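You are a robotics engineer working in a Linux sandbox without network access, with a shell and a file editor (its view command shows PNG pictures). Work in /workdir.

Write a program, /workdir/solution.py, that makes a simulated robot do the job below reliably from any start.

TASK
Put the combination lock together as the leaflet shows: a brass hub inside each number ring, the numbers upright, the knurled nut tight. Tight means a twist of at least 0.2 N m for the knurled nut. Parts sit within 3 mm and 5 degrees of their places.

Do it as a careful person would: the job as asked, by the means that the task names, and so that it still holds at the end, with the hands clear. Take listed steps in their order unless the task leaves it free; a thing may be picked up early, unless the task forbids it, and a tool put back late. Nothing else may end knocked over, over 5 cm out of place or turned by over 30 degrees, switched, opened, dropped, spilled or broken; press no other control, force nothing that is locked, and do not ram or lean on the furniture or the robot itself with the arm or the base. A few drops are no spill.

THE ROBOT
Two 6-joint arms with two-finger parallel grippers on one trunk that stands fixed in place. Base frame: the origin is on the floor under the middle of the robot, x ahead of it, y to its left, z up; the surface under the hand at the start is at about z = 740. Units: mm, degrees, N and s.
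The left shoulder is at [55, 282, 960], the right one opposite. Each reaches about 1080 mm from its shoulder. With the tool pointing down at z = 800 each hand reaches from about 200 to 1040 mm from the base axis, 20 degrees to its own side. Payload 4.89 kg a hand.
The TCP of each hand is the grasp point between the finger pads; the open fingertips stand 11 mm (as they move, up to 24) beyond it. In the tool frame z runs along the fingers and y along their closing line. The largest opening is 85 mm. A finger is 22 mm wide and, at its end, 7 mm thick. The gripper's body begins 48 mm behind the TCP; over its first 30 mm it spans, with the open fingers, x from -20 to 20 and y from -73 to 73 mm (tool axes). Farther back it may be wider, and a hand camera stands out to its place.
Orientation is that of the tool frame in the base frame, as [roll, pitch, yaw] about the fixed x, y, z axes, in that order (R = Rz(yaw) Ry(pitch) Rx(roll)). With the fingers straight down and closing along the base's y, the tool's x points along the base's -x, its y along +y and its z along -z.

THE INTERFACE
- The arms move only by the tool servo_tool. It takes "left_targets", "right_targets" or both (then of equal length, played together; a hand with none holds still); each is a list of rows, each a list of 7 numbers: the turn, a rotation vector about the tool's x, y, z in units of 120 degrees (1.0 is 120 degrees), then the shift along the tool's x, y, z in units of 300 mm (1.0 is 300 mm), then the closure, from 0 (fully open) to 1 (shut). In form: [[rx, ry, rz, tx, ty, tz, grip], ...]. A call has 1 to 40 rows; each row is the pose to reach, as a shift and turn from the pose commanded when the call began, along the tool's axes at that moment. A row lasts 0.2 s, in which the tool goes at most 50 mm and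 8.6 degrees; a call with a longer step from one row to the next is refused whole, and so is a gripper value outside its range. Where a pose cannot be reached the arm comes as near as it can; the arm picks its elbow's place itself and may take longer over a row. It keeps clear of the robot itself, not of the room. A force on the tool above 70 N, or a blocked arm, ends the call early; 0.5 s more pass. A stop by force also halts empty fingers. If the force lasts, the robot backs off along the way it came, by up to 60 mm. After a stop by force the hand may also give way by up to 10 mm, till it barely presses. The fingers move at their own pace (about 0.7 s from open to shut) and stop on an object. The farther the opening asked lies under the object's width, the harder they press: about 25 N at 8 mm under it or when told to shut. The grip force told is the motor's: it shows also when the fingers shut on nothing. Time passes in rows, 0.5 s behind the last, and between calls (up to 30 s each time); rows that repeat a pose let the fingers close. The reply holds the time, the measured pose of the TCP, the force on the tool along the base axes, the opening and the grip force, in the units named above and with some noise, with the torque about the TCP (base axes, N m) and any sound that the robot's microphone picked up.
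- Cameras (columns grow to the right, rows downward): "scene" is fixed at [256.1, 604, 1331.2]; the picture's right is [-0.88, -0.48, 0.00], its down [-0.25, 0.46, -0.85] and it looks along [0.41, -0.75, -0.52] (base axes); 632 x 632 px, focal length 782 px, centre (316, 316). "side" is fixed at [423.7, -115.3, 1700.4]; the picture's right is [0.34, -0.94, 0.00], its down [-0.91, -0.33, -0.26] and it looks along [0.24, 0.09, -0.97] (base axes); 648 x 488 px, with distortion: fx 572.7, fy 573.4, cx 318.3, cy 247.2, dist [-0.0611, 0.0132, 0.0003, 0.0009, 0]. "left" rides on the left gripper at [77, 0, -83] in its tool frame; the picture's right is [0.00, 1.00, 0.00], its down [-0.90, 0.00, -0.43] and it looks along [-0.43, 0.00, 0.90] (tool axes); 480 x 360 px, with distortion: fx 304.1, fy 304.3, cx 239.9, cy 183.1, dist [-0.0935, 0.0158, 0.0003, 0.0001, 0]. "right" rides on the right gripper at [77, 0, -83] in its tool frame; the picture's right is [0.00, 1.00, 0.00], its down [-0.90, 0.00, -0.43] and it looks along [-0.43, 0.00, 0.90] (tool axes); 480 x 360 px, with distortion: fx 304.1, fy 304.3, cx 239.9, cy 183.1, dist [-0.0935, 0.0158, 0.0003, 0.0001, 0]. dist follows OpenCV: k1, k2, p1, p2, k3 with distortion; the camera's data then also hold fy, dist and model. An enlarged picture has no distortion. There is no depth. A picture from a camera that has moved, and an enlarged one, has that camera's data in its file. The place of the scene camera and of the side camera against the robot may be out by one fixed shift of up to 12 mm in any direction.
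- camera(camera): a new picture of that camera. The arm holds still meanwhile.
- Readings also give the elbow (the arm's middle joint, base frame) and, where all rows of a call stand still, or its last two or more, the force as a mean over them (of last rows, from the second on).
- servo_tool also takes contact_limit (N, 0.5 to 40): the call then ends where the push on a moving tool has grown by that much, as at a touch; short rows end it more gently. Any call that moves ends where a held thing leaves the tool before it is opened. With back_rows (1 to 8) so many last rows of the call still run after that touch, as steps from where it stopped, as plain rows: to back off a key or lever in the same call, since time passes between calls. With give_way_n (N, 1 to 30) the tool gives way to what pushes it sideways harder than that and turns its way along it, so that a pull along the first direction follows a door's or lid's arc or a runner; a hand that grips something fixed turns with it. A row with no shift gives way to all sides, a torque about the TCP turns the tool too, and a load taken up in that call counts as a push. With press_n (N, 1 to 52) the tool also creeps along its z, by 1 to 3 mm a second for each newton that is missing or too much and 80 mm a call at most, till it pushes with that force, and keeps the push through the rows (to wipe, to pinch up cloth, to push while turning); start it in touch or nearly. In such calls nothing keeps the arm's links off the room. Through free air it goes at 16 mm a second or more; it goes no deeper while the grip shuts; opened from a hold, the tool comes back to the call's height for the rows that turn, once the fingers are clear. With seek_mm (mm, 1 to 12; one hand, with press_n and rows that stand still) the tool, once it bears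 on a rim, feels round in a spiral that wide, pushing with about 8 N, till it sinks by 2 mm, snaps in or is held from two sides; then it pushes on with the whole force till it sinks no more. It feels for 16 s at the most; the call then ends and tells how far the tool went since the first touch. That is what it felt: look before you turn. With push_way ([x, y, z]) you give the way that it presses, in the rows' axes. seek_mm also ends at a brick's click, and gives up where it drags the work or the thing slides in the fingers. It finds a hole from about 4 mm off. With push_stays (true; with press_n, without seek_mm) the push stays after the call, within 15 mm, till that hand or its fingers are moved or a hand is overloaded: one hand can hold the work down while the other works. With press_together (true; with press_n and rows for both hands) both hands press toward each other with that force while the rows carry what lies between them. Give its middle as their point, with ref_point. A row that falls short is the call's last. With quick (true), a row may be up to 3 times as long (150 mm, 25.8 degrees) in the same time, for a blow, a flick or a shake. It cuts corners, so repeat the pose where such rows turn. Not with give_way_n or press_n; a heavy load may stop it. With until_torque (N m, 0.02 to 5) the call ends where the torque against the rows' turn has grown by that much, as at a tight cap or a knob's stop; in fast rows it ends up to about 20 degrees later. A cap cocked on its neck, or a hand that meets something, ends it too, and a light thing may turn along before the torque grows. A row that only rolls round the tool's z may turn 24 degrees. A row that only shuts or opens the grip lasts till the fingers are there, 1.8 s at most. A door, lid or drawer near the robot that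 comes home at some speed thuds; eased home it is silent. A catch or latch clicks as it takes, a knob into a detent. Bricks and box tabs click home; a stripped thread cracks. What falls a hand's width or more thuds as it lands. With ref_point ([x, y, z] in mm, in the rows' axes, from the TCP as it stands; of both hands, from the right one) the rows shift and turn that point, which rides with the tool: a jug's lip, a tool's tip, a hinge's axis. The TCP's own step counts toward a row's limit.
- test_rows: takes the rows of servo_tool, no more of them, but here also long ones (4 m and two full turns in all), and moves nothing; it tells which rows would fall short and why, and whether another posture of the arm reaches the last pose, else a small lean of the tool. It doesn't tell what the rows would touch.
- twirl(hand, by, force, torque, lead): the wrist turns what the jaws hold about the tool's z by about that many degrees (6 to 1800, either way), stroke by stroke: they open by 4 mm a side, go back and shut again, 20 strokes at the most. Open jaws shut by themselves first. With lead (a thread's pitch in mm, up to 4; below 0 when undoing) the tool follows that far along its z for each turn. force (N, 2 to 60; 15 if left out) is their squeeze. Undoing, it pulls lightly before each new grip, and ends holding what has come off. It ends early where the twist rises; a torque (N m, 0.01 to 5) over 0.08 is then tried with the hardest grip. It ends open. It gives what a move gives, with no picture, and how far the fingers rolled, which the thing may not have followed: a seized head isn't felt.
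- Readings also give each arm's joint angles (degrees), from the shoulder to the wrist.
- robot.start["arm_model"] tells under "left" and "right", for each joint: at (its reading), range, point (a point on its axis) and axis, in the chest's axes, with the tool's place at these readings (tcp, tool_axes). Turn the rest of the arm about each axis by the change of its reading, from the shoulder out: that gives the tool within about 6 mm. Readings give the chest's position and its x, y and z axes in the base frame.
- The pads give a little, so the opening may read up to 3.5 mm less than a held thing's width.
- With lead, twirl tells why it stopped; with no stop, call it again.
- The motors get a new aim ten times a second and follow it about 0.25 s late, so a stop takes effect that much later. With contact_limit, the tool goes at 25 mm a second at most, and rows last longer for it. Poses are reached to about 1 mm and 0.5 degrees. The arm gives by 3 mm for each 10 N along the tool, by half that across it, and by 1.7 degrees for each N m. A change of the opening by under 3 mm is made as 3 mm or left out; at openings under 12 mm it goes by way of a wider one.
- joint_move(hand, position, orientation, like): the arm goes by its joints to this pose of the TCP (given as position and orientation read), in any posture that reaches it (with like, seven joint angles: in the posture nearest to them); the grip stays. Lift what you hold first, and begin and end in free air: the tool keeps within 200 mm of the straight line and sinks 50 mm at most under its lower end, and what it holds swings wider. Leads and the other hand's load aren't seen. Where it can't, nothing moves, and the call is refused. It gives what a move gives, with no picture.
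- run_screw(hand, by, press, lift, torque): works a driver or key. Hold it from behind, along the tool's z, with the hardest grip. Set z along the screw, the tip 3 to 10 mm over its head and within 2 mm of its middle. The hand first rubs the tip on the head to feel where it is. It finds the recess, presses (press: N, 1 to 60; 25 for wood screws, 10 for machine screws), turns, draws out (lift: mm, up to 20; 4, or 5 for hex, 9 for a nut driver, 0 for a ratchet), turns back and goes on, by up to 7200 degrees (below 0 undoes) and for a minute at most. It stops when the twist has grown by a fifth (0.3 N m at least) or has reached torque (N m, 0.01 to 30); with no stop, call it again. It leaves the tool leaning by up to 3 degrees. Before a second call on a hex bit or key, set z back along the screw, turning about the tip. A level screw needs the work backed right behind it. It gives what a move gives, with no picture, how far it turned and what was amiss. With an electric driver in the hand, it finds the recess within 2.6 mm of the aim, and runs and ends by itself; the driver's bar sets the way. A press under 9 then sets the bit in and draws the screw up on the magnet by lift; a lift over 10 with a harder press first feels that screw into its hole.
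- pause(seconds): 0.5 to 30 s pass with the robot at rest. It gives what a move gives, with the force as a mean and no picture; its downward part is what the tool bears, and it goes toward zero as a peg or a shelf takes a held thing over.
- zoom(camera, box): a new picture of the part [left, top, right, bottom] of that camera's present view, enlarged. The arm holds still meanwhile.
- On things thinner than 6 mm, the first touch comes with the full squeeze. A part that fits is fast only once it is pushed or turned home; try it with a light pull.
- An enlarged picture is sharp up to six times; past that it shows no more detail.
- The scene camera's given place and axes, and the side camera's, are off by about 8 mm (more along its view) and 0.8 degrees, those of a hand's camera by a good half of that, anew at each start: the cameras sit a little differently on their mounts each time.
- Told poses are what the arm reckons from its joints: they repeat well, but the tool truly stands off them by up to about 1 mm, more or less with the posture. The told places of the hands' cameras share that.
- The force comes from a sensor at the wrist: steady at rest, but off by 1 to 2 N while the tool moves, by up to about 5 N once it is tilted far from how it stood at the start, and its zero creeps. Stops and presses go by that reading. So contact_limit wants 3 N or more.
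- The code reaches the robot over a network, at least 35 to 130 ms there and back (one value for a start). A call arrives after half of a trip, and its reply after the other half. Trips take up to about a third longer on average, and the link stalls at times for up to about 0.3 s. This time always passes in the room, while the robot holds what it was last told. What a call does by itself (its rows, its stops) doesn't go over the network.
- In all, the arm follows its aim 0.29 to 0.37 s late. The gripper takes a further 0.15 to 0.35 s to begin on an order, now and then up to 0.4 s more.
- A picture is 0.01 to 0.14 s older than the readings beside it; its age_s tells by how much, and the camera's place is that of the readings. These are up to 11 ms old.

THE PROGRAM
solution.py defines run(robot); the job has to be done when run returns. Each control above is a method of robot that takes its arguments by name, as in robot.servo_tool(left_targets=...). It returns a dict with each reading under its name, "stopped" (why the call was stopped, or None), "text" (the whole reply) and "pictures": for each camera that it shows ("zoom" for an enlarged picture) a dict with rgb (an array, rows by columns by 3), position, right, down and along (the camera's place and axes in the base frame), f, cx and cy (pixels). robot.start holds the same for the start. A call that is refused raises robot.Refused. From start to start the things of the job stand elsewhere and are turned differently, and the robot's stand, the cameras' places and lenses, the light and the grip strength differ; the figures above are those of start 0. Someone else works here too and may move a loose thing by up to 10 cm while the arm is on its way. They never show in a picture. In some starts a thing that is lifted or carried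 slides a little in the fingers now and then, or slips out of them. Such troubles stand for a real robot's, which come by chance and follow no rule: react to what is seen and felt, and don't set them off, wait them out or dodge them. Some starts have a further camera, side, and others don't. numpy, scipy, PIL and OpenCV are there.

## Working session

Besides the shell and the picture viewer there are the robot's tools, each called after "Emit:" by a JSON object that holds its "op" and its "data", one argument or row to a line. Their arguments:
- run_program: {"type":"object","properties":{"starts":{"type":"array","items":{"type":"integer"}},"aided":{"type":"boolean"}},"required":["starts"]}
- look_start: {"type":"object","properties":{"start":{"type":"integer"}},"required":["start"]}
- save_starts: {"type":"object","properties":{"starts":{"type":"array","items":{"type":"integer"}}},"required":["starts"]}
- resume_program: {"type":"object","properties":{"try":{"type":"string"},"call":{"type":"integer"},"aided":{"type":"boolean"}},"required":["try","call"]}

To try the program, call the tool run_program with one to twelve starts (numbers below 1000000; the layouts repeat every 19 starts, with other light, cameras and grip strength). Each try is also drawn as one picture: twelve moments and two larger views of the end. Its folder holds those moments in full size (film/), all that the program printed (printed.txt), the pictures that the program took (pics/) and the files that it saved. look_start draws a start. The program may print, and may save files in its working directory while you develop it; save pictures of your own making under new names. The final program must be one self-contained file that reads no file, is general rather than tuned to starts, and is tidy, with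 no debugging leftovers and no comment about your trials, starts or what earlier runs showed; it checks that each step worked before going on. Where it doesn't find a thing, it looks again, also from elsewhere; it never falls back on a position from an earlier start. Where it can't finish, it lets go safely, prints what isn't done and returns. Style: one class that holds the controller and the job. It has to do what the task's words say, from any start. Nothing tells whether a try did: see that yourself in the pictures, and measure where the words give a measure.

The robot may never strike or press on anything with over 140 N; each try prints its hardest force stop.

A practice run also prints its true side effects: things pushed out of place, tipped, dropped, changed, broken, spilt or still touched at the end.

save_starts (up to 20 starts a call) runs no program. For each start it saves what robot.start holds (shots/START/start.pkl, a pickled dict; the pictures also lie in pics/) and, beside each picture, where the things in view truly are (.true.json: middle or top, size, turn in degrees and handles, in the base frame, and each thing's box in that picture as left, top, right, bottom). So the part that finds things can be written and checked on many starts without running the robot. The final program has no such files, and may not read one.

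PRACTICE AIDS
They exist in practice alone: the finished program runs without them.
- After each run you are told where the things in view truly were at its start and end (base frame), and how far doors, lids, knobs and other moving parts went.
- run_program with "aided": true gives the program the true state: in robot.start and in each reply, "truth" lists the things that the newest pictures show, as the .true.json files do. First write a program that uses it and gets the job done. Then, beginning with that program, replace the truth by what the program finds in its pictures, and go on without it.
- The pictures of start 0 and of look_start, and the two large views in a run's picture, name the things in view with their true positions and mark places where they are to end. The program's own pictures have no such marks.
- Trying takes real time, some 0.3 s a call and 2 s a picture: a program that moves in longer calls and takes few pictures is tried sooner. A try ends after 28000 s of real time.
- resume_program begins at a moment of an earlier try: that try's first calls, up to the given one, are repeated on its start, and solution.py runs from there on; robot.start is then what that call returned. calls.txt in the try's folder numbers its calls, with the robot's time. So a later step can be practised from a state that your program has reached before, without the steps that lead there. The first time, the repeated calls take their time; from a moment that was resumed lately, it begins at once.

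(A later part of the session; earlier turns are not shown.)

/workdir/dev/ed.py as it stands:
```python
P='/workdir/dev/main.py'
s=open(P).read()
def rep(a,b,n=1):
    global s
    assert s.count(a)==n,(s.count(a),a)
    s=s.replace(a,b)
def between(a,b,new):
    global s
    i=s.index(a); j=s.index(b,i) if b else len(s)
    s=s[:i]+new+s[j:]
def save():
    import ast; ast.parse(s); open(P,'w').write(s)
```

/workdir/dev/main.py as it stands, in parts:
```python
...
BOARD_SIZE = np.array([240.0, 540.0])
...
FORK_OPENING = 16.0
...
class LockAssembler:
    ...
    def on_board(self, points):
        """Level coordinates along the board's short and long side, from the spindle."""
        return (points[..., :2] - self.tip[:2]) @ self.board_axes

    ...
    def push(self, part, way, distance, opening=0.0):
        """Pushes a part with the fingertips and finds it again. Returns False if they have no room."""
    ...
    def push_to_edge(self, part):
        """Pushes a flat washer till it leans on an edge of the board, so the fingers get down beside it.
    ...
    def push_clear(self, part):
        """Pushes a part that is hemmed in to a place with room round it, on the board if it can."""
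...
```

```bash
cd /workdir && sed -n 420,840p dev/main.py
```

```text
    def locate_barrel(self, picture, guess):
        """The barrel's outline changes much with its place, so a rough fit is taken as a new guess."""
        profile = self.barrel_profile()
        rough = self.locate(picture, profile, guess, [UP], 25, range(-18, 19, 6), tilt_play=0.3, enough=0)
        return rough and self.locate(picture, profile, rough.centre, [UP], 4)

    def axes_near(self, axis, spread, spacing):
        """Directions that cover a cone round an axis."""
        axes = self.frame(axis)
        return [axis] + [
            axes @ self.turn(around * UP) @ self.turn([0, tilt, 0]) @ UP
            for tilt in np.arange(spacing, spread + 1, spacing)
            for around in np.linspace(0, 360, int(360 * np.sin(np.radians(tilt)) / spacing) + 1, endpoint=False)]

    @staticmethod
    @lru_cache(maxsize=None)
    def number_band():
        """A ring's side unrolled twice, in cells of 1 degree by 0.3 mm."""
        band = np.zeros((37, 360), np.float32)
        for digit in range(10):
            glyph = cv2.putText(np.zeros((140, 120), np.uint8), str(digit), (10, 120),
                                cv2.FONT_HERSHEY_SIMPLEX, 4, 255, 14)
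            x, y, width, height = cv2.boundingRect(glyph)
            half = round(11 * width / height)
            band[7:30, 36 * digit + 18 - half:36 * digit + 18 + half] = cv2.resize(
                glyph[y:y + height, x:x + width], (2 * half, 23), interpolation=cv2.INTER_AREA)
        return np.hstack([band, band])

    def read_numbers(self, picture, fit):
        """A fitted ring's axis, turned round if the numbers stand on their heads along it."""
        def strokes(image):
            image = np.ascontiguousarray(image, np.float32)
            image = cv2.GaussianBlur(image, (0, 0), 0.8) - cv2.GaussianBlur(image, (0, 0), 4)
            return image - image.mean(0)

        right = self.unit(np.cross(fit.axis, picture.eye - fit.centre))
        around = np.radians(np.arange(-55, 56))[:, None]
        rim = SHAPES["ring"][0] * (np.cos(around) * np.cross(right, fit.axis) + np.sin(around) * right)
        pixels = self.project(picture, fit.centre + rim + np.linspace(4.2, -4.2, 29)[:, None, None] * fit.axis)
        side = map_coordinates(cv2.GaussianBlur(picture.rgb.mean(2), (0, 0), 0.7),
                               [pixels[..., 1], pixels[..., 0]], order=1)
        upright, inverted = [max(cv2.matchTemplate(strokes(self.number_band()[top:top + 29]), strokes(view),
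                                                   cv2.TM_CCOEFF_NORMED).max() for top in range(9))
                             for view in (side, side[::-1, ::-1])]
        return -fit.axis if inverted > max(upright + 0.06, 0.55) else fit.axis

    # ----------------------------------------------------------------- the bench

    def board_z(self, hand):
        return self.tip_z[hand] - TIP_OVER_BOARD

    def on_board(self, points):
        """Level coordinates along the board's short and long side, from the spindle."""
        return (points[..., :2] - self.tip[:2]) @ self.board_axes

    def from_board(self, x, y, z):
        return np.append(self.tip[:2] + self.board_axes @ [x, y], z)

    @staticmethod
    def line_votes(edges, direction):
        """For each offset from -1500 to 1500 mm, the length of edge that faces a direction."""
        places, normals, weights = edges
        facing = normals @ direction > 0.97
        votes = np.histogram(places[facing] @ direction, np.arange(-1500.5, 1501), weights=weights[facing])[0]
        return gaussian_filter1d(votes, 2.5)

    def find_board(self, picture, z):
        """The middle and the axes of the light rectangle of the board's size."""
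        places, normals, lengths = self.flat_edges(picture, z)
        edges = places, normals, lengths * np.minimum(picture.contrast / 0.5, 1)

        def fits(yaws):
            for yaw in yaws:
                axes = self.turn(yaw * UP)[:2, :2]
                sides = [(self.line_votes(edges, way), self.line_votes(edges, -way)[::-1]) for way in axes.T]
                for scale in np.arange(0.95, 1.051, 0.005):
                    votes = [np.sqrt(np.roll(near, half) * np.roll(far, -half))
                             for (near, far), half in zip(sides, (scale * BOARD_SIZE / 2).astype(int))]
                    yield sum(v.max() for v in votes), yaw, axes @ [v.argmax() - 1500 for v in votes], axes

        rough = max(fits(range(-90, 90)), key=lambda fit: fit[0])[1]
        return max(fits(rough + np.linspace(-1, 1, 21)), key=lambda fit: fit[0])[2:]

    def find_leaflet(self, picture, z):
        """The leaflet's front foot: the strongest long edge from dark to light beyond the board."""
        places, normals, lengths = self.flat_edges(picture, z)
        beyond = self.on_board(places)[:, 0]
        beyond = (beyond > BOARD_SIZE[0] / 2 + 10) & (beyond < 400)
        edges = places, normals, lengths * picture.contrast * beyond
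        frames = [self.board_axes @ self.turn(yaw * UP)[:2, :2] for yaw in np.arange(-25, 25, 0.25)]
        axes = max(frames, key=lambda axes: self.line_votes(edges, axes[:, 0]).max())
        front = self.line_votes(edges, axes[:, 0]).argmax() - 1500
        across, along = (places @ axes).T
        foot = (abs(across - front) < 3) & (normals @ axes[:, 0] > 0.97) & beyond
        weights = np.histogram(along[foot], np.arange(-1500.5, 1501), weights=edges[2][foot])[0]
        weights = np.convolve(weights, np.ones(int(LEAFLET_WIDTH)), "same")
        if lengths[foot].sum() < 120:
            return None
        middles = np.flatnonzero(weights > 0.97 * weights.max()) - 1500
        return SimpleNamespace(axes=axes, front=front, low=middles[0] - LEAFLET_WIDTH / 2,
                               high=middles[-1] + LEAFLET_WIDTH / 2)

    def find_lock(self):
        """Finds the board from high up, the barrel in its middle and the leaflet behind it."""
        spots = [(570, 80), (570, -150), (570, 300), (430, 0), (700, 0)]
        if self.tip is not None:
            spots.insert(0, self.tip[:2] - [70, 0])
        for spot in spots:
            hand = self.view(np.array([*spot, TABLE_Z]), 450)
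            if not hand:
                continue
            overview = self.shoot(hand, np.array([*spot, TABLE_Z]), 1000)
            middle, axes = self.find_board(overview, self.board_z(hand))
            guess = np.append(middle, self.tip_z[hand])
            if not any(self.reaches(arm, guess + 90 * UP, self.down()) for arm in self.hands_for(guess)):
                continue
            picture = self.shoot(self.view(guess, 90), guess - 30 * UP, 50)
            fit = self.locate_barrel(picture, guess)
            if fit:
                self.tip = self.to_plane(picture, self.project(picture, fit.centre), guess[2])
                self.board_axes = axes
                self.leaflet = self.find_leaflet(overview, self.board_z(hand) - BOARD_THICKNESS)
                return
        raise RuntimeError("the lock barrel was not found")

    def calibrate(self, hand):
        """Learns how the hand's camera truly sits by looking at the barrel from several sides."""
        sights, tip = [], self.tip
        for yaw, lean, height, aside in ((0, 0, 60, 0), (80, 0, 55, 30), (-80, 0, 55, -30), (-30, 38, 70, 0),
                                         (30, 38, 70, 0), (0, 0, 170, 80), (0, 10, 170, -80), (0, -15, 60, 0)):
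            axes = self.down(yaw, lean)
            position = tip + axes @ [-15, aside, -height]
            if not self.reaches(hand, position, axes):
                continue
            self.travel(hand, position, axes)
            picture = self.shoot(hand, tip - 30 * UP, 42)
            fit = self.locate_barrel(picture, tip)
            if fit and fit.score > FAIR_FIT:
                sights.append((picture, (fit.centre - picture.eye) @ picture.axes, fit.axis @ picture.axes))
                result = least_squares(self.calibration_errors, np.r_[self.mount[hand], tip, 0, 0],
                                       args=(sights,), loss="soft_l1")
                self.mount[hand], tip = result.x[:6], result.x[6:9]
        if len(sights) < 4 or np.median(abs(result.fun)) > 1.5:
            raise RuntimeError(f"the {hand} camera could not be calibrated")
        self.tip, self.tip_z[hand] = tip, tip[2]

    def calibration_errors(self, values, sights):
        mount, tip, lean = values[:6], values[6:9], values[9:]
        errors = [mount / [8, 8, 12, 1, 1, 1], lean / 0.3]
        for picture, place, axis in sights:
            axes = picture.given_axes @ self.turn(mount[3:])
            miss = picture.given_eye + picture.given_axes @ mount[:3] + axes @ place - tip
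            errors += [miss @ axes / [0.25, 0.25, 0.5], (np.degrees((axes @ axis)[:2]) - lean) / 0.2]
        return np.concatenate(errors)

    @staticmethod
    def half_size(part, direction=UP):
        """How far a part reaches from its middle in a direction, as it lies."""
        _, face, _, _, height = SHAPES[part.kind]
        return face * np.linalg.norm(np.cross(part.axis, direction)) + height / 2 * abs(part.axis @ direction)

    @staticmethod
    def on_edge(part):
        return abs(part.axis[2]) < 0.55

    def facing(self, part):
        """The yaw from which a hand's camera sees a face of the part."""
        heading = np.degrees(np.arctan2(part.axis[1], part.axis[0]))
        return (heading + 90) % 180 - 90 if self.on_edge(part) else 0.0

    def fit_loose(self, hand, picture, kind, guess, axes):
        """The fit of a part that rests on something near a place of unsure height, or None."""
        profile = self.part_profile(kind)
        rough = self.locate(picture, profile, guess, axes, 16, (0,), enough=FAINT_FIT)
        if not rough:
            return None
        fit = self.locate(picture, profile, rough.centre, [rough.axis], 3, range(-18, 19, 6), enough=rough.score)
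        part = SimpleNamespace(kind=kind, seen_close=False, **vars(fit or rough))
        ground = self.board_z(hand) + self.relief(part.centre[None], -SHAPES[kind][0])[0]
        resting = ground + self.half_size(part)
        mere_line = kind == "washer" and abs(part.axis @ self.unit(picture.eye - part.centre)) < 0.4
        if part.score < POOR_FIT or mere_line or not -8 < part.centre[2] - resting < 50:
            return None
        part.centre = self.to_plane(picture, self.project(picture, part.centre), max(part.centre[2], resting))
        return part

    def identify(self, hand, guess):
        """The best fit of any kind of part near a place, any way up, or None."""
        picture, parts = self.shoot(hand, guess, 38), []
        for axes in ([UP], self.axes_near(UP, 90, 11.25)):
            if not any(part.score > SURE_FIT for part in parts):
                parts += filter(None, (self.fit_loose(hand, picture, kind, guess, axes) for kind in SHAPES))
        return max(parts, key=lambda part: part.score - 0.1 * self.on_edge(part), default=None)

    def note(self, part):
        """Adds a part to the known loose ones unless its place is taken."""
        taken = [self.tip] + [other.centre for other in self.parts]
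        if all(np.linalg.norm((part.centre - place)[:2]) > 12 for place in taken):
            self.parts.append(part)
            on_bar = part.kind == "washer" and part.centre[2] > self.tip[2] - TIP_OVER_BOARD + 6
            if on_bar and self.washer_bar is None:
                self.washer_bar = self.on_board(part.centre)

    def examine(self, guess, yaw=0.0):
        """Looks at a place from close by, and notes and returns the part that lies there."""
        hand = self.view(guess, 170, yaw)
        part = hand and self.identify(hand, guess)
        if not part or not (self.confirm(part, yaw) if self.on_edge(part) else part.score > FAIR_FIT):
            return None
        self.note(part)
        return part

    def confirm(self, part, yaw):
        """Looks aslant from another side, since straight edges can pass for a part that stands on edge."""
        facing = self.facing(part)
        hand = self.view(part.centre, 170, facing if abs(facing - yaw) > 30 else yaw - np.copysign(35, yaw), 20)
        fit = hand and self.locate(self.shoot(hand, part.centre, 30), self.part_profile(part.kind),
                                   part.centre, [part.axis], 6, enough=FAIR_FIT)
        return fit and np.linalg.norm(fit.centre - part.centre) < 6 and self.angle(fit.axis, part.axis) < 10

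    def forget(self, part):
        self.parts = [other for other in self.parts if other is not part]

    def loose(self, kind):
        return [part for part in self.parts if part.kind == kind]

    def missing(self):
        """The kinds of which fewer loose parts are known than the job still needs."""
        needed = [kind for kind, _ in STEPS[self.done:]]
        return [kind for kind in SHAPES if len(self.loose(kind)) < needed.count(kind)]

    def scan(self, x, y, yaw):
        """Looks over one patch of the bench and examines each cluster of unexplained edges."""
        spot = self.from_board(x, y, self.tip[2] - TIP_OVER_BOARD)
        hand = self.missing() and self.view(spot, 345, yaw)
        if not hand:
            return
        picture = self.shoot(hand, spot, 135)
        places, normals, lengths = self.flat_edges(picture, spot[2])
        local = self.on_board(places)
        straight = abs(normals @ self.board_axes) > 0.96
        rim = (abs(abs(local) - BOARD_SIZE / 2) < 12) | (abs(local).max(1, keepdims=True) < 52)
        lock = [self.from_board(a, b, spot[2] + c) for a, b, c in product((-39, 39), (-39, 39), (0, 33))]
        lock += [self.from_board(a, b, spot[2] + 32) for a, b in product((-50, 50), (-14, 14))]
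        lock += [self.tip + [a, b, 2] for a, b in product((-8, 8), repeat=2)]
        lock = cv2.convexHull(self.project(picture, np.array(lock)).astype(np.float32))
        clear = [cv2.pointPolygonTest(lock, tuple(pixel), False) < 0 for pixel in picture.edges.tolist()]
        keep = np.array(clear, bool) & ~(rim & straight).any(1) & (self.leaflet_rise(places, 12) <= 0)
        keep &= places[:, 0] > NEAREST_X
        weights = (lengths * np.clip((picture.contrast - 0.2) / 0.3, 0, 1))[keep]
        places, doubtful = places[keep], []
        for _ in range(14):
            for part in self.parts + doubtful:
                shadow = self.to_plane(picture, self.project(picture, part.centre), spot[2])[:2]
                weights[np.linalg.norm(places - shadow, axis=1) < SHAPES[part.kind][0] + 6] = 0
            places, weights = places[weights > 0], weights[weights > 0]
            groups = cKDTree(places).query_ball_point(places, 24)
            group = max(groups, key=lambda group: weights[group].sum(), default=[])
            if weights[group].sum() < 22 or not self.missing():
                break
            guess = np.append(np.average(places[group], 0, weights[group]), spot[2] + 2)
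            part = self.identify(hand, guess)
            weights[np.linalg.norm(places - guess[:2], axis=1) < (12 if part else 24)] = 0
            if part and part.score > SURE_FIT and not self.on_edge(part):
                self.note(part)
            elif part:
                doubtful.append(part)
        for part in doubtful:
            if self.missing():
                self.examine(part.centre, self.facing(part))

    def scan_holder(self, x, y):
        """Looks on and beside one side of the block that holds the barrel, where a scan is blind."""
        self.examine(self.from_board(x, y, self.tip[2] - TIP_OVER_BOARD + 24),
                     np.clip(np.degrees(np.arctan2(-y, -x)), -90, 90))

    def survey(self, kind):
        """Finds the parts round the board; for want of one kind, also farther out and from other sides."""
        near = [(75, 140), (-150, 140), (-150, -140), (75, -140)]
        far = [(75, -330), (-150, -330), (-300, -150), (-300, 150), (-150, 330), (75, 330)]
        for x, y in near + [(75, 0), (-150, 0)]:
            self.scan(x, y, 0)
        looks = [(self.scan_holder, x, y) for x, y in product((34, 0, -34), (0, 34, -34)) if x or y]
        looks += [(self.scan, x, y, 0) for x, y in far]
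        looks += [(self.scan, x, y, yaw) for yaw, (x, y) in product((60, -60), near)]
        for look, *where in looks:
            if not self.loose(kind):
                look(*where)

    # ------------------------------------------------------------ planning grasps

    def leaflet_rise(self, points, margin):
        """How high the leaflet's tent stands over the table at these points."""
        if self.leaflet is None:
            return np.zeros(len(points))
        across, along = (points[:, :2] @ self.leaflet.axes).T
        inward = LEAFLET_DEPTH / 2 + margin - abs(across - self.leaflet.front - LEAFLET_DEPTH / 2)
        within = (along > self.leaflet.low - 10 - margin) & (along < self.leaflet.high + 10 + margin)
        return np.maximum(inward, 0) * within * LEAFLET_HEIGHT / (LEAFLET_DEPTH / 2)

    def relief(self, points, margin, ignore=None, shackle=True):
        """The height over the board of whatever stands within a margin of each point."""
        local = self.on_board(points)
        heights = self.leaflet_rise(points, margin + 2) - BOARD_THICKNESS
        blocks = [((0, 0), BOARD_SIZE / 2, 0), ((0, 0), (37, 37), 27)]
        if shackle:  # It overhangs the board, so a part can pass under it where the hand can't.
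            blocks.append(((24, 0), (24, 13), 35))
        if self.washer_bar is not None:
            blocks.append((self.washer_bar, (28, 6), 9))
        for middle, half, top in blocks:
            heights = np.maximum(heights, np.where((abs(local - middle) - half).max(1) < margin, top, -99))
        shoulder = TIP_OVER_BOARD - SPINDLE_LENGTH
        posts = [((0, 0), 7, TIP_OVER_BOARD), ((0, 0), 19, shoulder + STEPS[self.done][1] + 11)]
        for part in self.parts:
            if part is not ignore:
                top = part.centre[2] + self.half_size(part) - self.tip[2] + TIP_OVER_BOARD
                posts.append((self.on_board(part.centre), SHAPES[part.kind][0] + 2, top + 2.5))
        for middle, radius, top in posts:
            heights = np.maximum(heights, np.where(np.hypot(*(local - middle).T) < radius + margin, top, -99))
        return heights

    def hand_points(self, radius, room=FINGER_ROOM):
        """Points that fill the hand as it shuts on a part, and the clearance that each wants."""
        wide, tip = radius + room / 2, self.fingertip(2 * radius)
        boxes = [((-11, 11), (radius, wide + 7.5), (tip - 15, tip), 3.5, 1.0),
                 ((-11, 11), (radius, wide + 14.5), (tip - 38, tip - 5), 5.5, 1.5),
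                 ((-19, 19), (0, wide + 32), (-45, tip - 39), 9, 3.5),
                 ((-20, 20), (0, 73), (-105, -45), 10, 3.5),
                 ((-40, 40), (0, 40), (-300, -105), 14, 4),
                 ((-58, -30), (0, 22), (-126, -85), 10, 4),
                 ((38, 101), (0, 15), (-130, -86), 10, 4)]
        points = np.array([(*point, margin) for *spans, pitch, margin in boxes for point in product(
            *(np.linspace(low, high, int((high - low) / pitch) + 2) for low, high in spans))])
        points = np.vstack([points, points * [1, -1, 1, 1]])
        return points[:, :3], points[:, 3]

    def lowest(self, body, position, axes, slack, ignore=None):
        """The least height of the TCP over the board at which the hand touches nothing."""
        points = body[0] @ axes.T
        return (self.relief(position + points, body[1] * slack, ignore) - points[:, 2]).max()

    @staticmethod
    def pad_cover(kind, centre, axis, tip):
        """The share of a part's height that lies well on the pads; all in the tool frame."""
        line = centre + np.linspace(-0.45, 0.45, 19)[:, None] * SHAPES[kind][4] * axis
        return np.mean((abs(line[:, 0]) < 9) & (line[:, 2] < tip - 0.3))

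    def serves(self, hand, lean):
        """Whether a hand can work at the spindle with this lean."""
        return -20 < lean < 25 and self.reaches(hand, self.tip + [30, 0, 50], self.down(0, lean))

    def plan_grasp(self, part):
        """The best way down onto a part, across its axis and clear of everything else."""
        kind, body = part.kind, self.hand_points(SHAPES[part.kind][0])
        tip, height = self.fingertip(2 * SHAPES[kind][0]), SHAPES[kind][4]
        if np.hypot(*part.axis[:2]) < 0.12:
            axis, yaws = UP * np.sign(part.axis[2]), range(-100, 101, 10)
        else:
            axis, heading = part.axis, np.degrees(np.arctan2(part.axis[1], part.axis[0]))
            yaws = [yaw for yaw in (heading - 180, heading, heading + 180) if abs(yaw) < MAX_YAW]

        def lean_left(yaw, lean):
            return self.lean_for(self.top_in_hand(kind, axis @ self.down(yaw, lean)))

        failed = [bad for bad in self.bad_grasps if np.linalg.norm(bad.centre - part.centre) < 8]
        options = []
        for yaw in yaws:
            for lean in {*np.arange(-MAX_LEAN, MAX_LEAN + 1, 7.5), np.clip(-lean_left(yaw, 0), -MAX_LEAN, MAX_LEAN)}:
                cost = abs(lean_left(yaw, lean)) / (3 if kind == "nut" else 10) + (abs(yaw) - lean) / 100
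                cost += sum(2 for bad in failed if (bad.yaw - yaw + 25) % 180 < 50 and abs(bad.lean - lean) < 10)
                options += [(cost + abs(offset) / 3 + SLACK_COSTS[slack], yaw, lean, offset, slack)
                            for offset, slack in product(range(-8, 9, 2), SLACK_COSTS)]
        best = None
        for cost, yaw, lean, offset, slack in sorted(options):
            if best and cost >= best.cost:
                break
            axes = self.down(yaw, lean)
            depth = height / 2 - 2 if kind != "washer" else 4
            position = part.centre + axes @ [offset, 0, depth - tip]
            hands = [hand for hand in self.hands_for(position) if self.gets_down_to(hand, position, axes)]
            if not hands:
                continue
            serving = [hand for hand in hands if self.serves(hand, lean_left(yaw, lean))]
            hand = (serving or hands)[0]
            floor = self.board_z(hand) + self.lowest(body, position, axes, slack, part)
            shallow = max(floor - position[2], 0) if kind == "washer" else 0
            position[2] = max(position[2], floor + (min(1.5 * slack, 1.8) if kind != "washer" else 0.2))
            cover = self.pad_cover(kind, (part.centre - position) @ axes, axis @ axes, tip)
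            cost += 8 * max(0.8 - cover, 0) + 2 * shallow + 3 * (not serving)
            if cover > 0.35 and not (best and cost >= best.cost):
                best = SimpleNamespace(cost=cost, hand=hand, position=position, axes=axes, yaw=yaw,
                                       lean=lean, part=part, centre=part.centre, touch_down=shallow > 1.5)
        return best

    def handiest(self, parts):
        """The best grasp on any of these parts, or None."""
        return min(filter(None, map(self.plan_grasp, parts)), key=lambda plan: plan.cost, default=None)

    # ------------------------------------------------------------- handling parts

    def relook(self, hand, part):
        """Measures a loose part afresh. Returns False if it isn't seen in its place."""
        picture = self.shoot(hand, part.centre, SHAPES[part.kind][0] + 10)
        fit = self.locate(picture, self.part_profile(part.kind), part.centre, self.axes_near(part.axis, 10, 10), 8)
        if not fit or np.linalg.norm(fit.centre - part.centre) > 14:
            return False
        part.centre, part.seen_close = fit.centre, True
        part.axis = self.read_numbers(picture, fit) if part.kind == "ring" else fit.axis
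        return True

    def hover(self, plan):
        """Brings the open hand over a grasp unless it is nearly there. Returns True if it had to move."""
        now, now_axes = self.aim[plan.hand]
        self.opening[plan.hand] = 2 * SHAPES[plan.part.kind][0] + FINGER_ROOM
        above = plan.position + 32 * UP
        if (plan.hand == self.active and np.linalg.norm(now - above) < 4
                and np.linalg.norm(self.rotvec(now_axes.T @ plan.axes)) < 4):
            return False
        self.travel(plan.hand, above, plan.axes)
        return True
```

```bash
cd /workdir && sed -n 840,1254p dev/main.py
```

```text
        return True

    def approach(self, plan):
        """Goes over a part and looks again, also from the sides. Returns the grasp that suits it now."""
        part = plan.part
        self.hover(plan)
        for _ in range(3):
            in_sight = self.relook(plan.hand, part)
            yaws = [self.facing(part)] if self.on_edge(part) else [90, -90]
            sides = filter(None, (self.view(part.centre, 150, yaw) for yaw in yaws))
            if not (in_sight or any(self.relook(hand, part) for hand in sides)):
                self.forget(part)
                raise RuntimeError(f"the {part.kind} is no longer where it was")
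            plan = self.plan_grasp(part)
            if not plan:
                raise RuntimeError(f"the {part.kind} is hemmed in")
            if not (self.hover(plan) and in_sight):
                break
        return plan

    def plan_push(self, part, way, distance, opening):
        """The hand, its axes and its path to push a part along the bench, or None.

        Parted fingers push with the fork between them, shut ones with a finger's flat back.
        """
        side, heading = np.cross(UP, way), np.degrees(np.arctan2(way[1], way[0]))
        length, width = self.half_size(part, way), self.half_size(part, side)
        ground = self.relief(part.centre[None], -SHAPES[part.kind][0], part)[0]
        track = part.centre + np.linspace(10, distance, 20)[:, None] * way
        if self.relief(track, width - 5, part, shackle=False).max() > ground:
            return None
        body, tip = self.hand_points(opening / 2, 0), self.fingertip(opening)
        line = part.centre + np.linspace(-length - 14, distance - length - 7, 30)[:, None] * way
        stances = (product([0], (0, -9, 9), (0, -180, 180)) if opening else
                   product(sorted(range(-16, 17, 4), key=abs), (0, -9, 9, -20, 20), (-90, 90)))
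        for (aside, lean, yaw), hand in product(stances, self.hands_for(part.centre)):
            if abs(heading + yaw) > MAX_YAW:
                continue
            axes = self.down(heading + yaw, lean)
            path = line + aside * side - tip * axes[:, 2]
            floor = self.lowest(body, path[0], axes, 1.2, part)
            path[:, 2] = self.board_z(hand) + floor
            edge = np.linspace(-11, 11, 12)[:, None] * axes[:, 0] + aside * side + (floor + tip * axes[2, 2]) * UP
            bears = ((edge @ way > (edge @ way).max() - 1) & (abs(edge @ side) < 0.7 * width)
                     & (edge[:, 2] < ground + 1.5 * self.half_size(part)))
            if (bears.any() and abs(edge[:, 2].min() - ground) < 0.1
                    and all(self.lowest(body, position, axes, 1.2, part) < floor + 0.1
                            and self.gets_down_to(hand, position, axes) for position in path)):
                return hand, axes, path
        return None

    def push(self, part, way, distance, opening=0.0):
        """Pushes a part with the fingertips and finds it again. Returns False if they have no room."""
        plan = self.plan_push(part, way, distance, opening)
        if not plan:
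            return False
        hand, axes, path = plan
        self.forget(part)
        self.opening[hand] = opening
        self.travel(hand, path[0] + (2 * self.half_size(part) + 8) * UP, axes)
        self.move(hand, path[0] - 4 * UP, step=2, contact_limit=3)
        path[:, 2] = self.aim[hand][0][2] + 0.6
        self.move(hand, path[0])
        self.move(hand, path[-1], step=7 if opening else 2.5, contact_limit=6)
        self.move(hand, self.aim[hand][0] - 4 * way)
        self.examine(part.centre + distance * way)
        return True

    def push_to_edge(self, part):
        """Pushes a flat washer till it leans on an edge of the board, so the fingers get down beside it.

        Where the fork has no room, shut fingers nudge it a short way first.
        """
        place = self.on_board(part.centre)
        ways = sorted((abs(way) @ BOARD_SIZE / 2 - way @ place, *self.board_axes @ way, 0)
                      for way in np.vstack([np.eye(2), -np.eye(2)]))
        pushes = [(np.array(way), to_edge + 8, FORK_OPENING) for to_edge, *way in ways]
        pushes += [(way, 30) for way, _, _ in pushes if way @ (part.centre - self.tip) > -10]
        return ways[0][0] > 0 and any(self.push(part, *push) for push in pushes)

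    def push_clear(self, part):
        """Pushes a part that is hemmed in to a place with room round it, on the board if it can."""
        options = []
        for distance, heading in product((45, 65, 90), np.radians(range(-180, 180, 30))):
            way = np.append(self.board_axes @ [np.cos(heading), np.sin(heading)], 0)
            goal = part.centre[None] + distance * way
            if self.relief(goal, SHAPES[part.kind][0] + 18, part)[0] <= 0:
                options.append((self.relief(goal, -20, part)[0] < 0, distance, *way))
        return any(self.push(part, np.array(way), distance) for _, distance, *way in sorted(options))

    def grips(self, hand, kind):
        return (-4 < self.reading[hand + "_finger_gap"] - 2 * SHAPES[kind][0] < 2
                and self.reading[hand + "_grasp_force"] > 4)

    def choose(self, kind):
        """The handiest grasp on a part of a kind or, if those are hemmed in, on a part that is in their way."""
        if kind in self.missing():
            self.survey(kind)
        plan = self.handiest(self.loose(kind))
        if not plan:
            for part in self.loose(kind):
                if not part.seen_close:
                    self.forget(part)
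                    self.examine(part.centre, self.facing(part))
            neighbours = [other for other in self.parts if other.kind != "washer" and any(
                np.linalg.norm(other.centre - part.centre) < 56 for part in self.loose(kind))]
            plan = self.handiest(self.loose(kind)) or self.handiest(neighbours)
        if plan:
            return plan
        if any(map(self.push_clear, self.loose(kind))):
            raise RuntimeError(f"the {kind} was hemmed in and was pushed clear")
        self.parts.clear()
        self.maybe_on_spindle = True
        raise RuntimeError(f"no {kind} was found that can be gripped")

    def pick(self, plan):
        """Grips a loose part and lifts it."""
        plan = self.approach(plan)
        hand, part, kind = plan.hand, plan.part, plan.part.kind
        width = 2 * SHAPES[kind][0]
        if plan.touch_down and self.push_to_edge(part):
            raise RuntimeError(f"the {kind} lay too flat to be gripped and was pushed toward an edge")
        self.move(hand, plan.position + 16 * UP, plan.axes, step=10)
        self.forget(part)
        self.bad_grasps.append(plan)  # Until the part is up.
        if plan.touch_down:
            self.opening[hand] -= FINGER_ROOM / 2
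            self.move(hand, plan.position - 4 * UP, step=2, contact_limit=3)
        else:
            self.move(hand, plan.position, step=4, contact_limit=5)
        position, axes = self.pose(hand)
        if position[2] - plan.position[2] > 2.5 + plan.touch_down:
            self.parts.clear()
            raise RuntimeError(f"the fingers met something beside the {kind}")
        for squeeze in (1.4, 6) if plan.touch_down else (10,):
            self.set_fingers(hand, width - squeeze)
        if not self.grips(hand, kind):
            self.set_fingers(hand, width + FINGER_ROOM)
            raise RuntimeError(f"the fingers missed the {kind}")
        self.held = SimpleNamespace(kind=kind, hand=hand, axis=self.top_in_hand(kind, part.axis @ axes),
                                    centre=(part.centre - position) @ axes * [1, 0, 1])
        if plan.touch_down:  # So shallow a grip is tried out where a slip does no harm.
            self.move(hand, position + 2.5 * UP, step=0.1)
        self.rise(hand)
        self.bad_grasps.pop()

    def measure_held(self):
        """Measures how the part sits in the fingers. Returns False if it can't be made out."""
        held = self.held
        if not self.grips(held.hand, held.kind):
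            raise RuntimeError(f"the {held.kind} has slipped out")
        position, axes = self.pose(held.hand)
        centre = position + axes @ held.centre
        picture = self.shoot(held.hand, centre, SHAPES[held.kind][0] + 7)
        for spread, reach in ((12, 4), (48, 10)):
            tilts = [axes @ self.turn([0, tilt, 0]) @ held.axis for tilt in range(-spread, spread + 1, 6)]
            fit = self.locate(picture, self.part_profile(held.kind), centre, tilts, reach,
                              np.arange(-reach, reach + 1, 3.3))
            if fit:
                axis = self.read_numbers(picture, fit) if held.kind == "ring" else fit.axis
                held.centre, held.axis = (fit.centre - position) @ axes, self.top_in_hand(held.kind, axis @ axes)
                # The fingers centre what they grip, so a sideways offset is the camera's.
                offset = np.clip(held.centre[1], -2, 2)
                self.mount[held.hand][0] -= offset
                held.centre[1] -= offset
                return True
        return False

    def sits_well(self):
        """Whether the held part can go onto the spindle from this grip."""
        held = self.held
        tip = self.fingertip(2 * SHAPES[held.kind][0])
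        return (self.serves(held.hand, self.lean_for(held.axis))
                and self.pad_cover(held.kind, held.centre, held.axis, tip) > 0.3
                and self.fingers_below() < 8)

    def fingers_below(self):
        """How far the fingertips stand out under the held part."""
        held = self.held
        tip = self.fingertip(2 * SHAPES[held.kind][0])
        return max((held.centre - [x, 0, tip]) @ held.axis for x in (-10, 10)) - SHAPES[held.kind][4] / 2

    def release(self):
        held, self.held = self.held, None
        self.set_fingers(held.hand, 2 * SHAPES[held.kind][0] + FINGER_ROOM)
        self.rise(held.hand)

    def lay_down(self):
        """Sets the held part on a free place of the board, as nearly upright as the hand can."""
        held = self.held
        hand, body = held.hand, self.hand_points(SHAPES[held.kind][0])
        lean = np.clip(self.lean_for(held.axis), -MAX_LEAN, MAX_LEAN)
        spots = [self.from_board(x, y, self.board_z(hand))
                 for x, y in product(range(-70, 71, 20), range(-220, 221, 20))]
        spots = [spot for spot in spots
                 if any(self.serves(arm, 0) and self.gets_down_to(arm, spot, self.down()) for arm in HANDS)]
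        spots.sort(key=lambda spot: np.linalg.norm(spot - self.aim[hand][0]))
        for room, yaw, spot in product((55, 35), (0, -45, 45, -90, 90), spots):
            axes = self.down(yaw, lean)
            position = spot - axes @ held.centre
            if self.relief(spot[None], room)[0] <= 0 and self.gets_down_to(hand, position, axes):
                floor = self.board_z(hand) + self.lowest(body, position, axes, 3)
                if floor < position[2] + 20:
                    break
        else:
            raise RuntimeError(f"there is no free place for the {held.kind}")
        self.travel(hand, position + 40 * UP, axes)
        self.move(hand, position - 2 * UP, step=3, contact_limit=3)
        self.move(hand, self.aim[hand][0] + 0.3 * UP)
        self.release()
        part = self.examine(spot + 6 * UP)
        if part and part.axis @ axes @ held.axis < 0:
            part.axis = -part.axis

    # ------------------------------------------------------------------ assembling

    def seat(self):
        """The middle of the present part once it is home, as the working hand reckons it."""
        kind, level = STEPS[self.done]
        return np.append(self.tip[:2], self.tip_z[self.active] - SPINDLE_LENGTH + level + SHAPES[kind][4] / 2)

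    def upright_pose(self, centre):
        """The hand's pose that holds the part upright with its middle at a point."""
        axes = self.down(0, self.lean_for(self.held.axis))
        axes = self.turn(np.degrees(np.cross(axes @ self.held.axis, UP))) @ axes
        return centre - axes @ self.held.centre, axes

    def measure_tip(self, hand):
        """Measures the spindle's tip from beside it. Returns False if it isn't there."""
        tip = np.append(self.tip[:2], self.tip_z[hand])
        picture = self.shoot(hand, tip - 8 * UP, 20)
        fit = self.locate(picture, self.barrel_profile(), tip, [UP], 8, (0,), tilt_play=0.3, enough=FAINT_FIT)
        if not fit or (fit.score < POOR_FIT and np.linalg.norm(fit.centre - tip) > 3):
            return False
        self.tip = self.to_plane(picture, self.project(picture, fit.centre), tip[2])
        return True

    def thread_on(self):
        """Lowers the held part over the spindle. Returns False if it needs a better grip."""
        held = self.held
        hand, half = held.hand, SHAPES[held.kind][4] / 2
        for _ in range(3):
            if not self.sits_well():
                return False
            self.travel(hand, *self.upright_pose(np.append(self.tip[:2] + [30, 0], self.tip_z[hand] + half + 18)))
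            if not (self.measure_held() and self.sits_well()):
                return False
            if not self.measure_tip(hand):
                self.find_lock()
                continue
            below = max(self.fingers_below(), 0)
            self.maybe_on_spindle = True
            self.move(hand, *self.upright_pose(self.tip + (half + below + 6) * UP), step=15)
            home = self.tip + (half - 2) * UP if held.kind == "nut" else self.seat() + below * UP
            beyond = 3 if held.kind == "nut" else 1
            self.move(hand, *self.upright_pose(home - beyond * UP), step=4, contact_limit=7)
            if held.kind == "nut":
                self.measure_held()
            position, axes = self.pose(hand)
            miss = position + axes @ held.centre - home
            if miss[2] < 2.5 and np.linalg.norm(miss[:2]) < 1.8:
                return True
            self.rise(hand)
        return False

    def find_on_spindle(self):
        """The fit of the present part if the spindle passes through it, seated or not."""
        kind, hand, seat = STEPS[self.done][0], self.active, self.seat()
        profile, play = self.part_profile(kind), max(SHAPES[kind][3] - 4.2, 2.2)
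        rises = np.arange(0, self.tip[2] + SHAPES[kind][4] - seat[2], 5)
        for yaw, lean in ((0, 0), (50, 15), (-50, 15)):
            axes = self.down(yaw, lean)
            self.travel(hand, self.tip - 54 * axes[:, 2], axes)
            fit = self.locate(self.shoot(hand, seat + 4 * UP, 28), profile, seat, [UP], 2.5, (0,))
            if fit and self.is_seated(fit):
                return fit
            picture = self.shoot(hand, seat + rises.mean() * UP, 30 + rises.mean() / 2)
            fits = [self.locate(picture, profile, seat + rise * UP, self.axes_near(UP, 24, 12), 6, (0,),
                                enough=FAIR_FIT) for rise in rises]
            fits = [fit for fit in fits if fit and fit.centre[2] > seat[2] - 2
                    and np.linalg.norm((fit.centre - seat)[:2]) < play]
            if fits:
                return max(fits, key=lambda fit: fit.score)
        return None

    def is_seated(self, fit):
        return np.linalg.norm(fit.centre - self.seat()) < 2.5 and self.angle(fit.axis, UP) < 4

    def grip_on_spindle(self, fit, yaw):
        """Grips a part that is on the spindle, with the hand upright and centred on the spindle."""
        kind, hand = STEPS[self.done][0], self.active
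        radius, height = SHAPES[kind][0], SHAPES[kind][4]
        depth = self.fingertip(2 * radius) - max(height / 2 - 2.5, 0.5)
        position = np.append(self.tip[:2], fit.centre[2] + depth)
        self.opening[hand] = 2 * (radius + np.linalg.norm((fit.centre - position)[:2])) + FINGER_ROOM
        self.travel(hand, position + 20 * UP, self.down(yaw))
        self.move(hand, position, step=4, contact_limit=5)
        self.set_fingers(hand, 2 * radius - 10)
        self.held = SimpleNamespace(kind=kind, hand=hand, centre=depth * UP, axis=-UP)
        if not self.grips(hand, kind):
            self.maybe_on_spindle = False
            raise RuntimeError(f"the fingers missed the {kind} on the spindle")

    def settle(self, fit):
        """Centres and levels a part that hangs on the spindle by gripping it from two sides."""
        for yaw in (0, 90):
            if fit and not self.is_seated(fit):
                self.grip_on_spindle(fit, yaw)
                self.move(self.active, self.seat() + (self.held.centre[2] - 1) * UP, step=4, contact_limit=7)
                self.release()
                fit = self.find_on_spindle()
        return bool(fit) and self.is_seated(fit)

    def can_twirl(self):
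        """Whether the held nut lies on the wrist's axis, with room for the fingers as it runs down."""
        held = self.held
        return abs(held.centre[0]) < 1.2 and abs(self.lean_for(held.axis)) < 2 and self.fingers_below() < -1

    def twirl(self, by, calls=5, **options):
        """Turns the nut along its thread until something stops it, and tells what did."""
        hand, stopped = self.held.hand, None
        for _ in range(calls):
            stopped = self.call("twirl", hand=hand, by=by, force=20, lead=np.sign(by) * THREAD_PITCH,
                                **options)["stopped"]
            self.aim[hand] = self.pose(hand)
            if stopped:
                break
        return stopped or ""

    def fasten(self, was_seated=False):
        """Runs the held nut down. Returns True if it ends tight on the collar."""
        tight = "torque asked for" in self.twirl(1200, 1 if was_seated else 4, torque=NUT_TORQUE)
        self.release()
        fit = self.find_on_spindle()
        jammed, spins = tight and fit and not self.is_seated(fit), fit and was_seated and not tight
        if jammed or spins:
            self.grip_on_spindle(fit, 0)
            self.twirl(-1200)
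            if spins:
                self.held.axis = -self.held.axis  # The thread takes from one side only.
            raise RuntimeError(f"the nut {'jammed' if jammed else 'only spun round'} and was taken off again")
        return tight

    def do_step(self):
        """One attempt at the present step of the leaflet. Returns True once it is done."""
        kind = STEPS[self.done][0]
        if self.held and not self.grips(self.held.hand, self.held.kind):
            self.release()
        fit = self.maybe_on_spindle and not self.held and self.find_on_spindle()
        if not fit:
            self.maybe_on_spindle = False
            if not self.held:
                self.pick(self.choose(kind))
            if self.held.kind != kind or not self.thread_on():
                self.maybe_on_spindle = False
                self.lay_down()
                return False
            if kind == "nut" and self.can_twirl():
                return self.fasten()
            self.release()
            fit = self.find_on_spindle()
            if not fit:
                return kind != "nut"  # The hand felt it reach its seat, and no picture says otherwise.
        if kind == "nut":
            self.grip_on_spindle(fit, 0)
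            return self.fasten(self.is_seated(fit))
        return self.settle(fit)

    def get_ready(self):
        """Finds the lock and calibrates both hand cameras on it."""
        for hand in HANDS:
            self.park(hand)
        self.find_lock()
        for hand in HANDS:
            self.calibrate(hand)
        self.find_lock()
        return True

    def persist(self, action, attempts):
        """Tries an action until it reports success, for so many attempts or so long at most."""
        deadline = self.reading["time_s"] + PATIENCE_S
        for _ in range(attempts):
            if self.reading["time_s"] > deadline:
                break
            try:
                if action():
                    return True
            except TROUBLES as trouble:
                print(f"Trouble: {trouble}.")
        return False

    def clear_hands(self):
        """Sets down whatever is still held and takes the working hand away."""
        if self.held and self.grips(self.held.hand, self.held.kind):
            self.lay_down()
        elif self.held:
            self.release()
        if self.active:
            self.park(self.active)
        return True

    def assemble(self):
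        ready = self.persist(self.get_ready, 3)
        while ready and self.done < len(STEPS) and self.persist(self.do_step, ATTEMPTS):
            self.done += 1
            self.maybe_on_spindle = False
        self.persist(self.clear_hands, 3)
        if self.done < len(STEPS):
            print("Not done. Still to be put on:", ", ".join(kind for kind, _ in STEPS[self.done:]))
        else:
            print("The lock is put together and the nut is tight.")


def run(robot):
    LockAssembler(robot).assemble()
```

```bash
cd /workdir && cp dev/main.py dev/main_v5_nudge.py && python - <<'EOF'
import sys; sys.path.insert(0,'dev')
import ed
ed.between('    def push_to_edge(self, part):','    def push_clear(self, part):','''    def push_to_edge(self, part):
        """Pushes a flat washer till it leans on an edge of the board, so the fingers get down beside it."""
        place = self.on_board(part.centre)
        ways = sorted((abs(way) @ BOARD_SIZE / 2 - way @ place, *self.board_axes @ way, 0)
                      for way in np.vstack([np.eye(2), -np.eye(2)]))
        return ways[0][0] > 0 and any(self.push(part, np.array(way), to_edge + 8, FORK_OPENING)
                                      for to_edge, *way in ways)

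''')
ed.save()
EOF
cp dev/main.py solution.py && cp dev/main.py dev/main_v5.py
python -m pyflakes solution.py 2>&1 | head; python - <<'EOF'
import ast,re
src=open('/workdir/solution.py').read()
t=ast.parse(src)
names=[n.name for n in ast.walk(t) if isinstance(n,ast.FunctionDef)]
for n in names:
    if len(re.findall(r'\b'+n+r'\b',src))<2 and n not in('__init__','run'): print('unused def',n)
for node in t.body:
    if isinstance(node,ast.Assign):
        for tg in ast.walk(node.targets[0]):
            if isinstance(tg,ast.Name) and len(re.findall(r'\b'+tg.id+r'\b',src))<2: print('unused const',tg.id)
print(max(map(len,src.splitlines())), len(src.splitlines()))
print([l.strip() for l in src.splitlines() if 'open(' in l or 'truth' in l or 'imwrite' in l or 'print(' in l])
EOF
diff dev/main_v4.py solution.py | grep -c '^[<>]'
```

```text
python3.13: No module named pyflakes
117 1250
['print(f"Trouble: {trouble}.")', 'print("Not done. Still to be put on:", ", ".join(kind for kind, _ in STEPS[self.done:]))', 'print("The lock is put together and the nut is tight.")']
210
```

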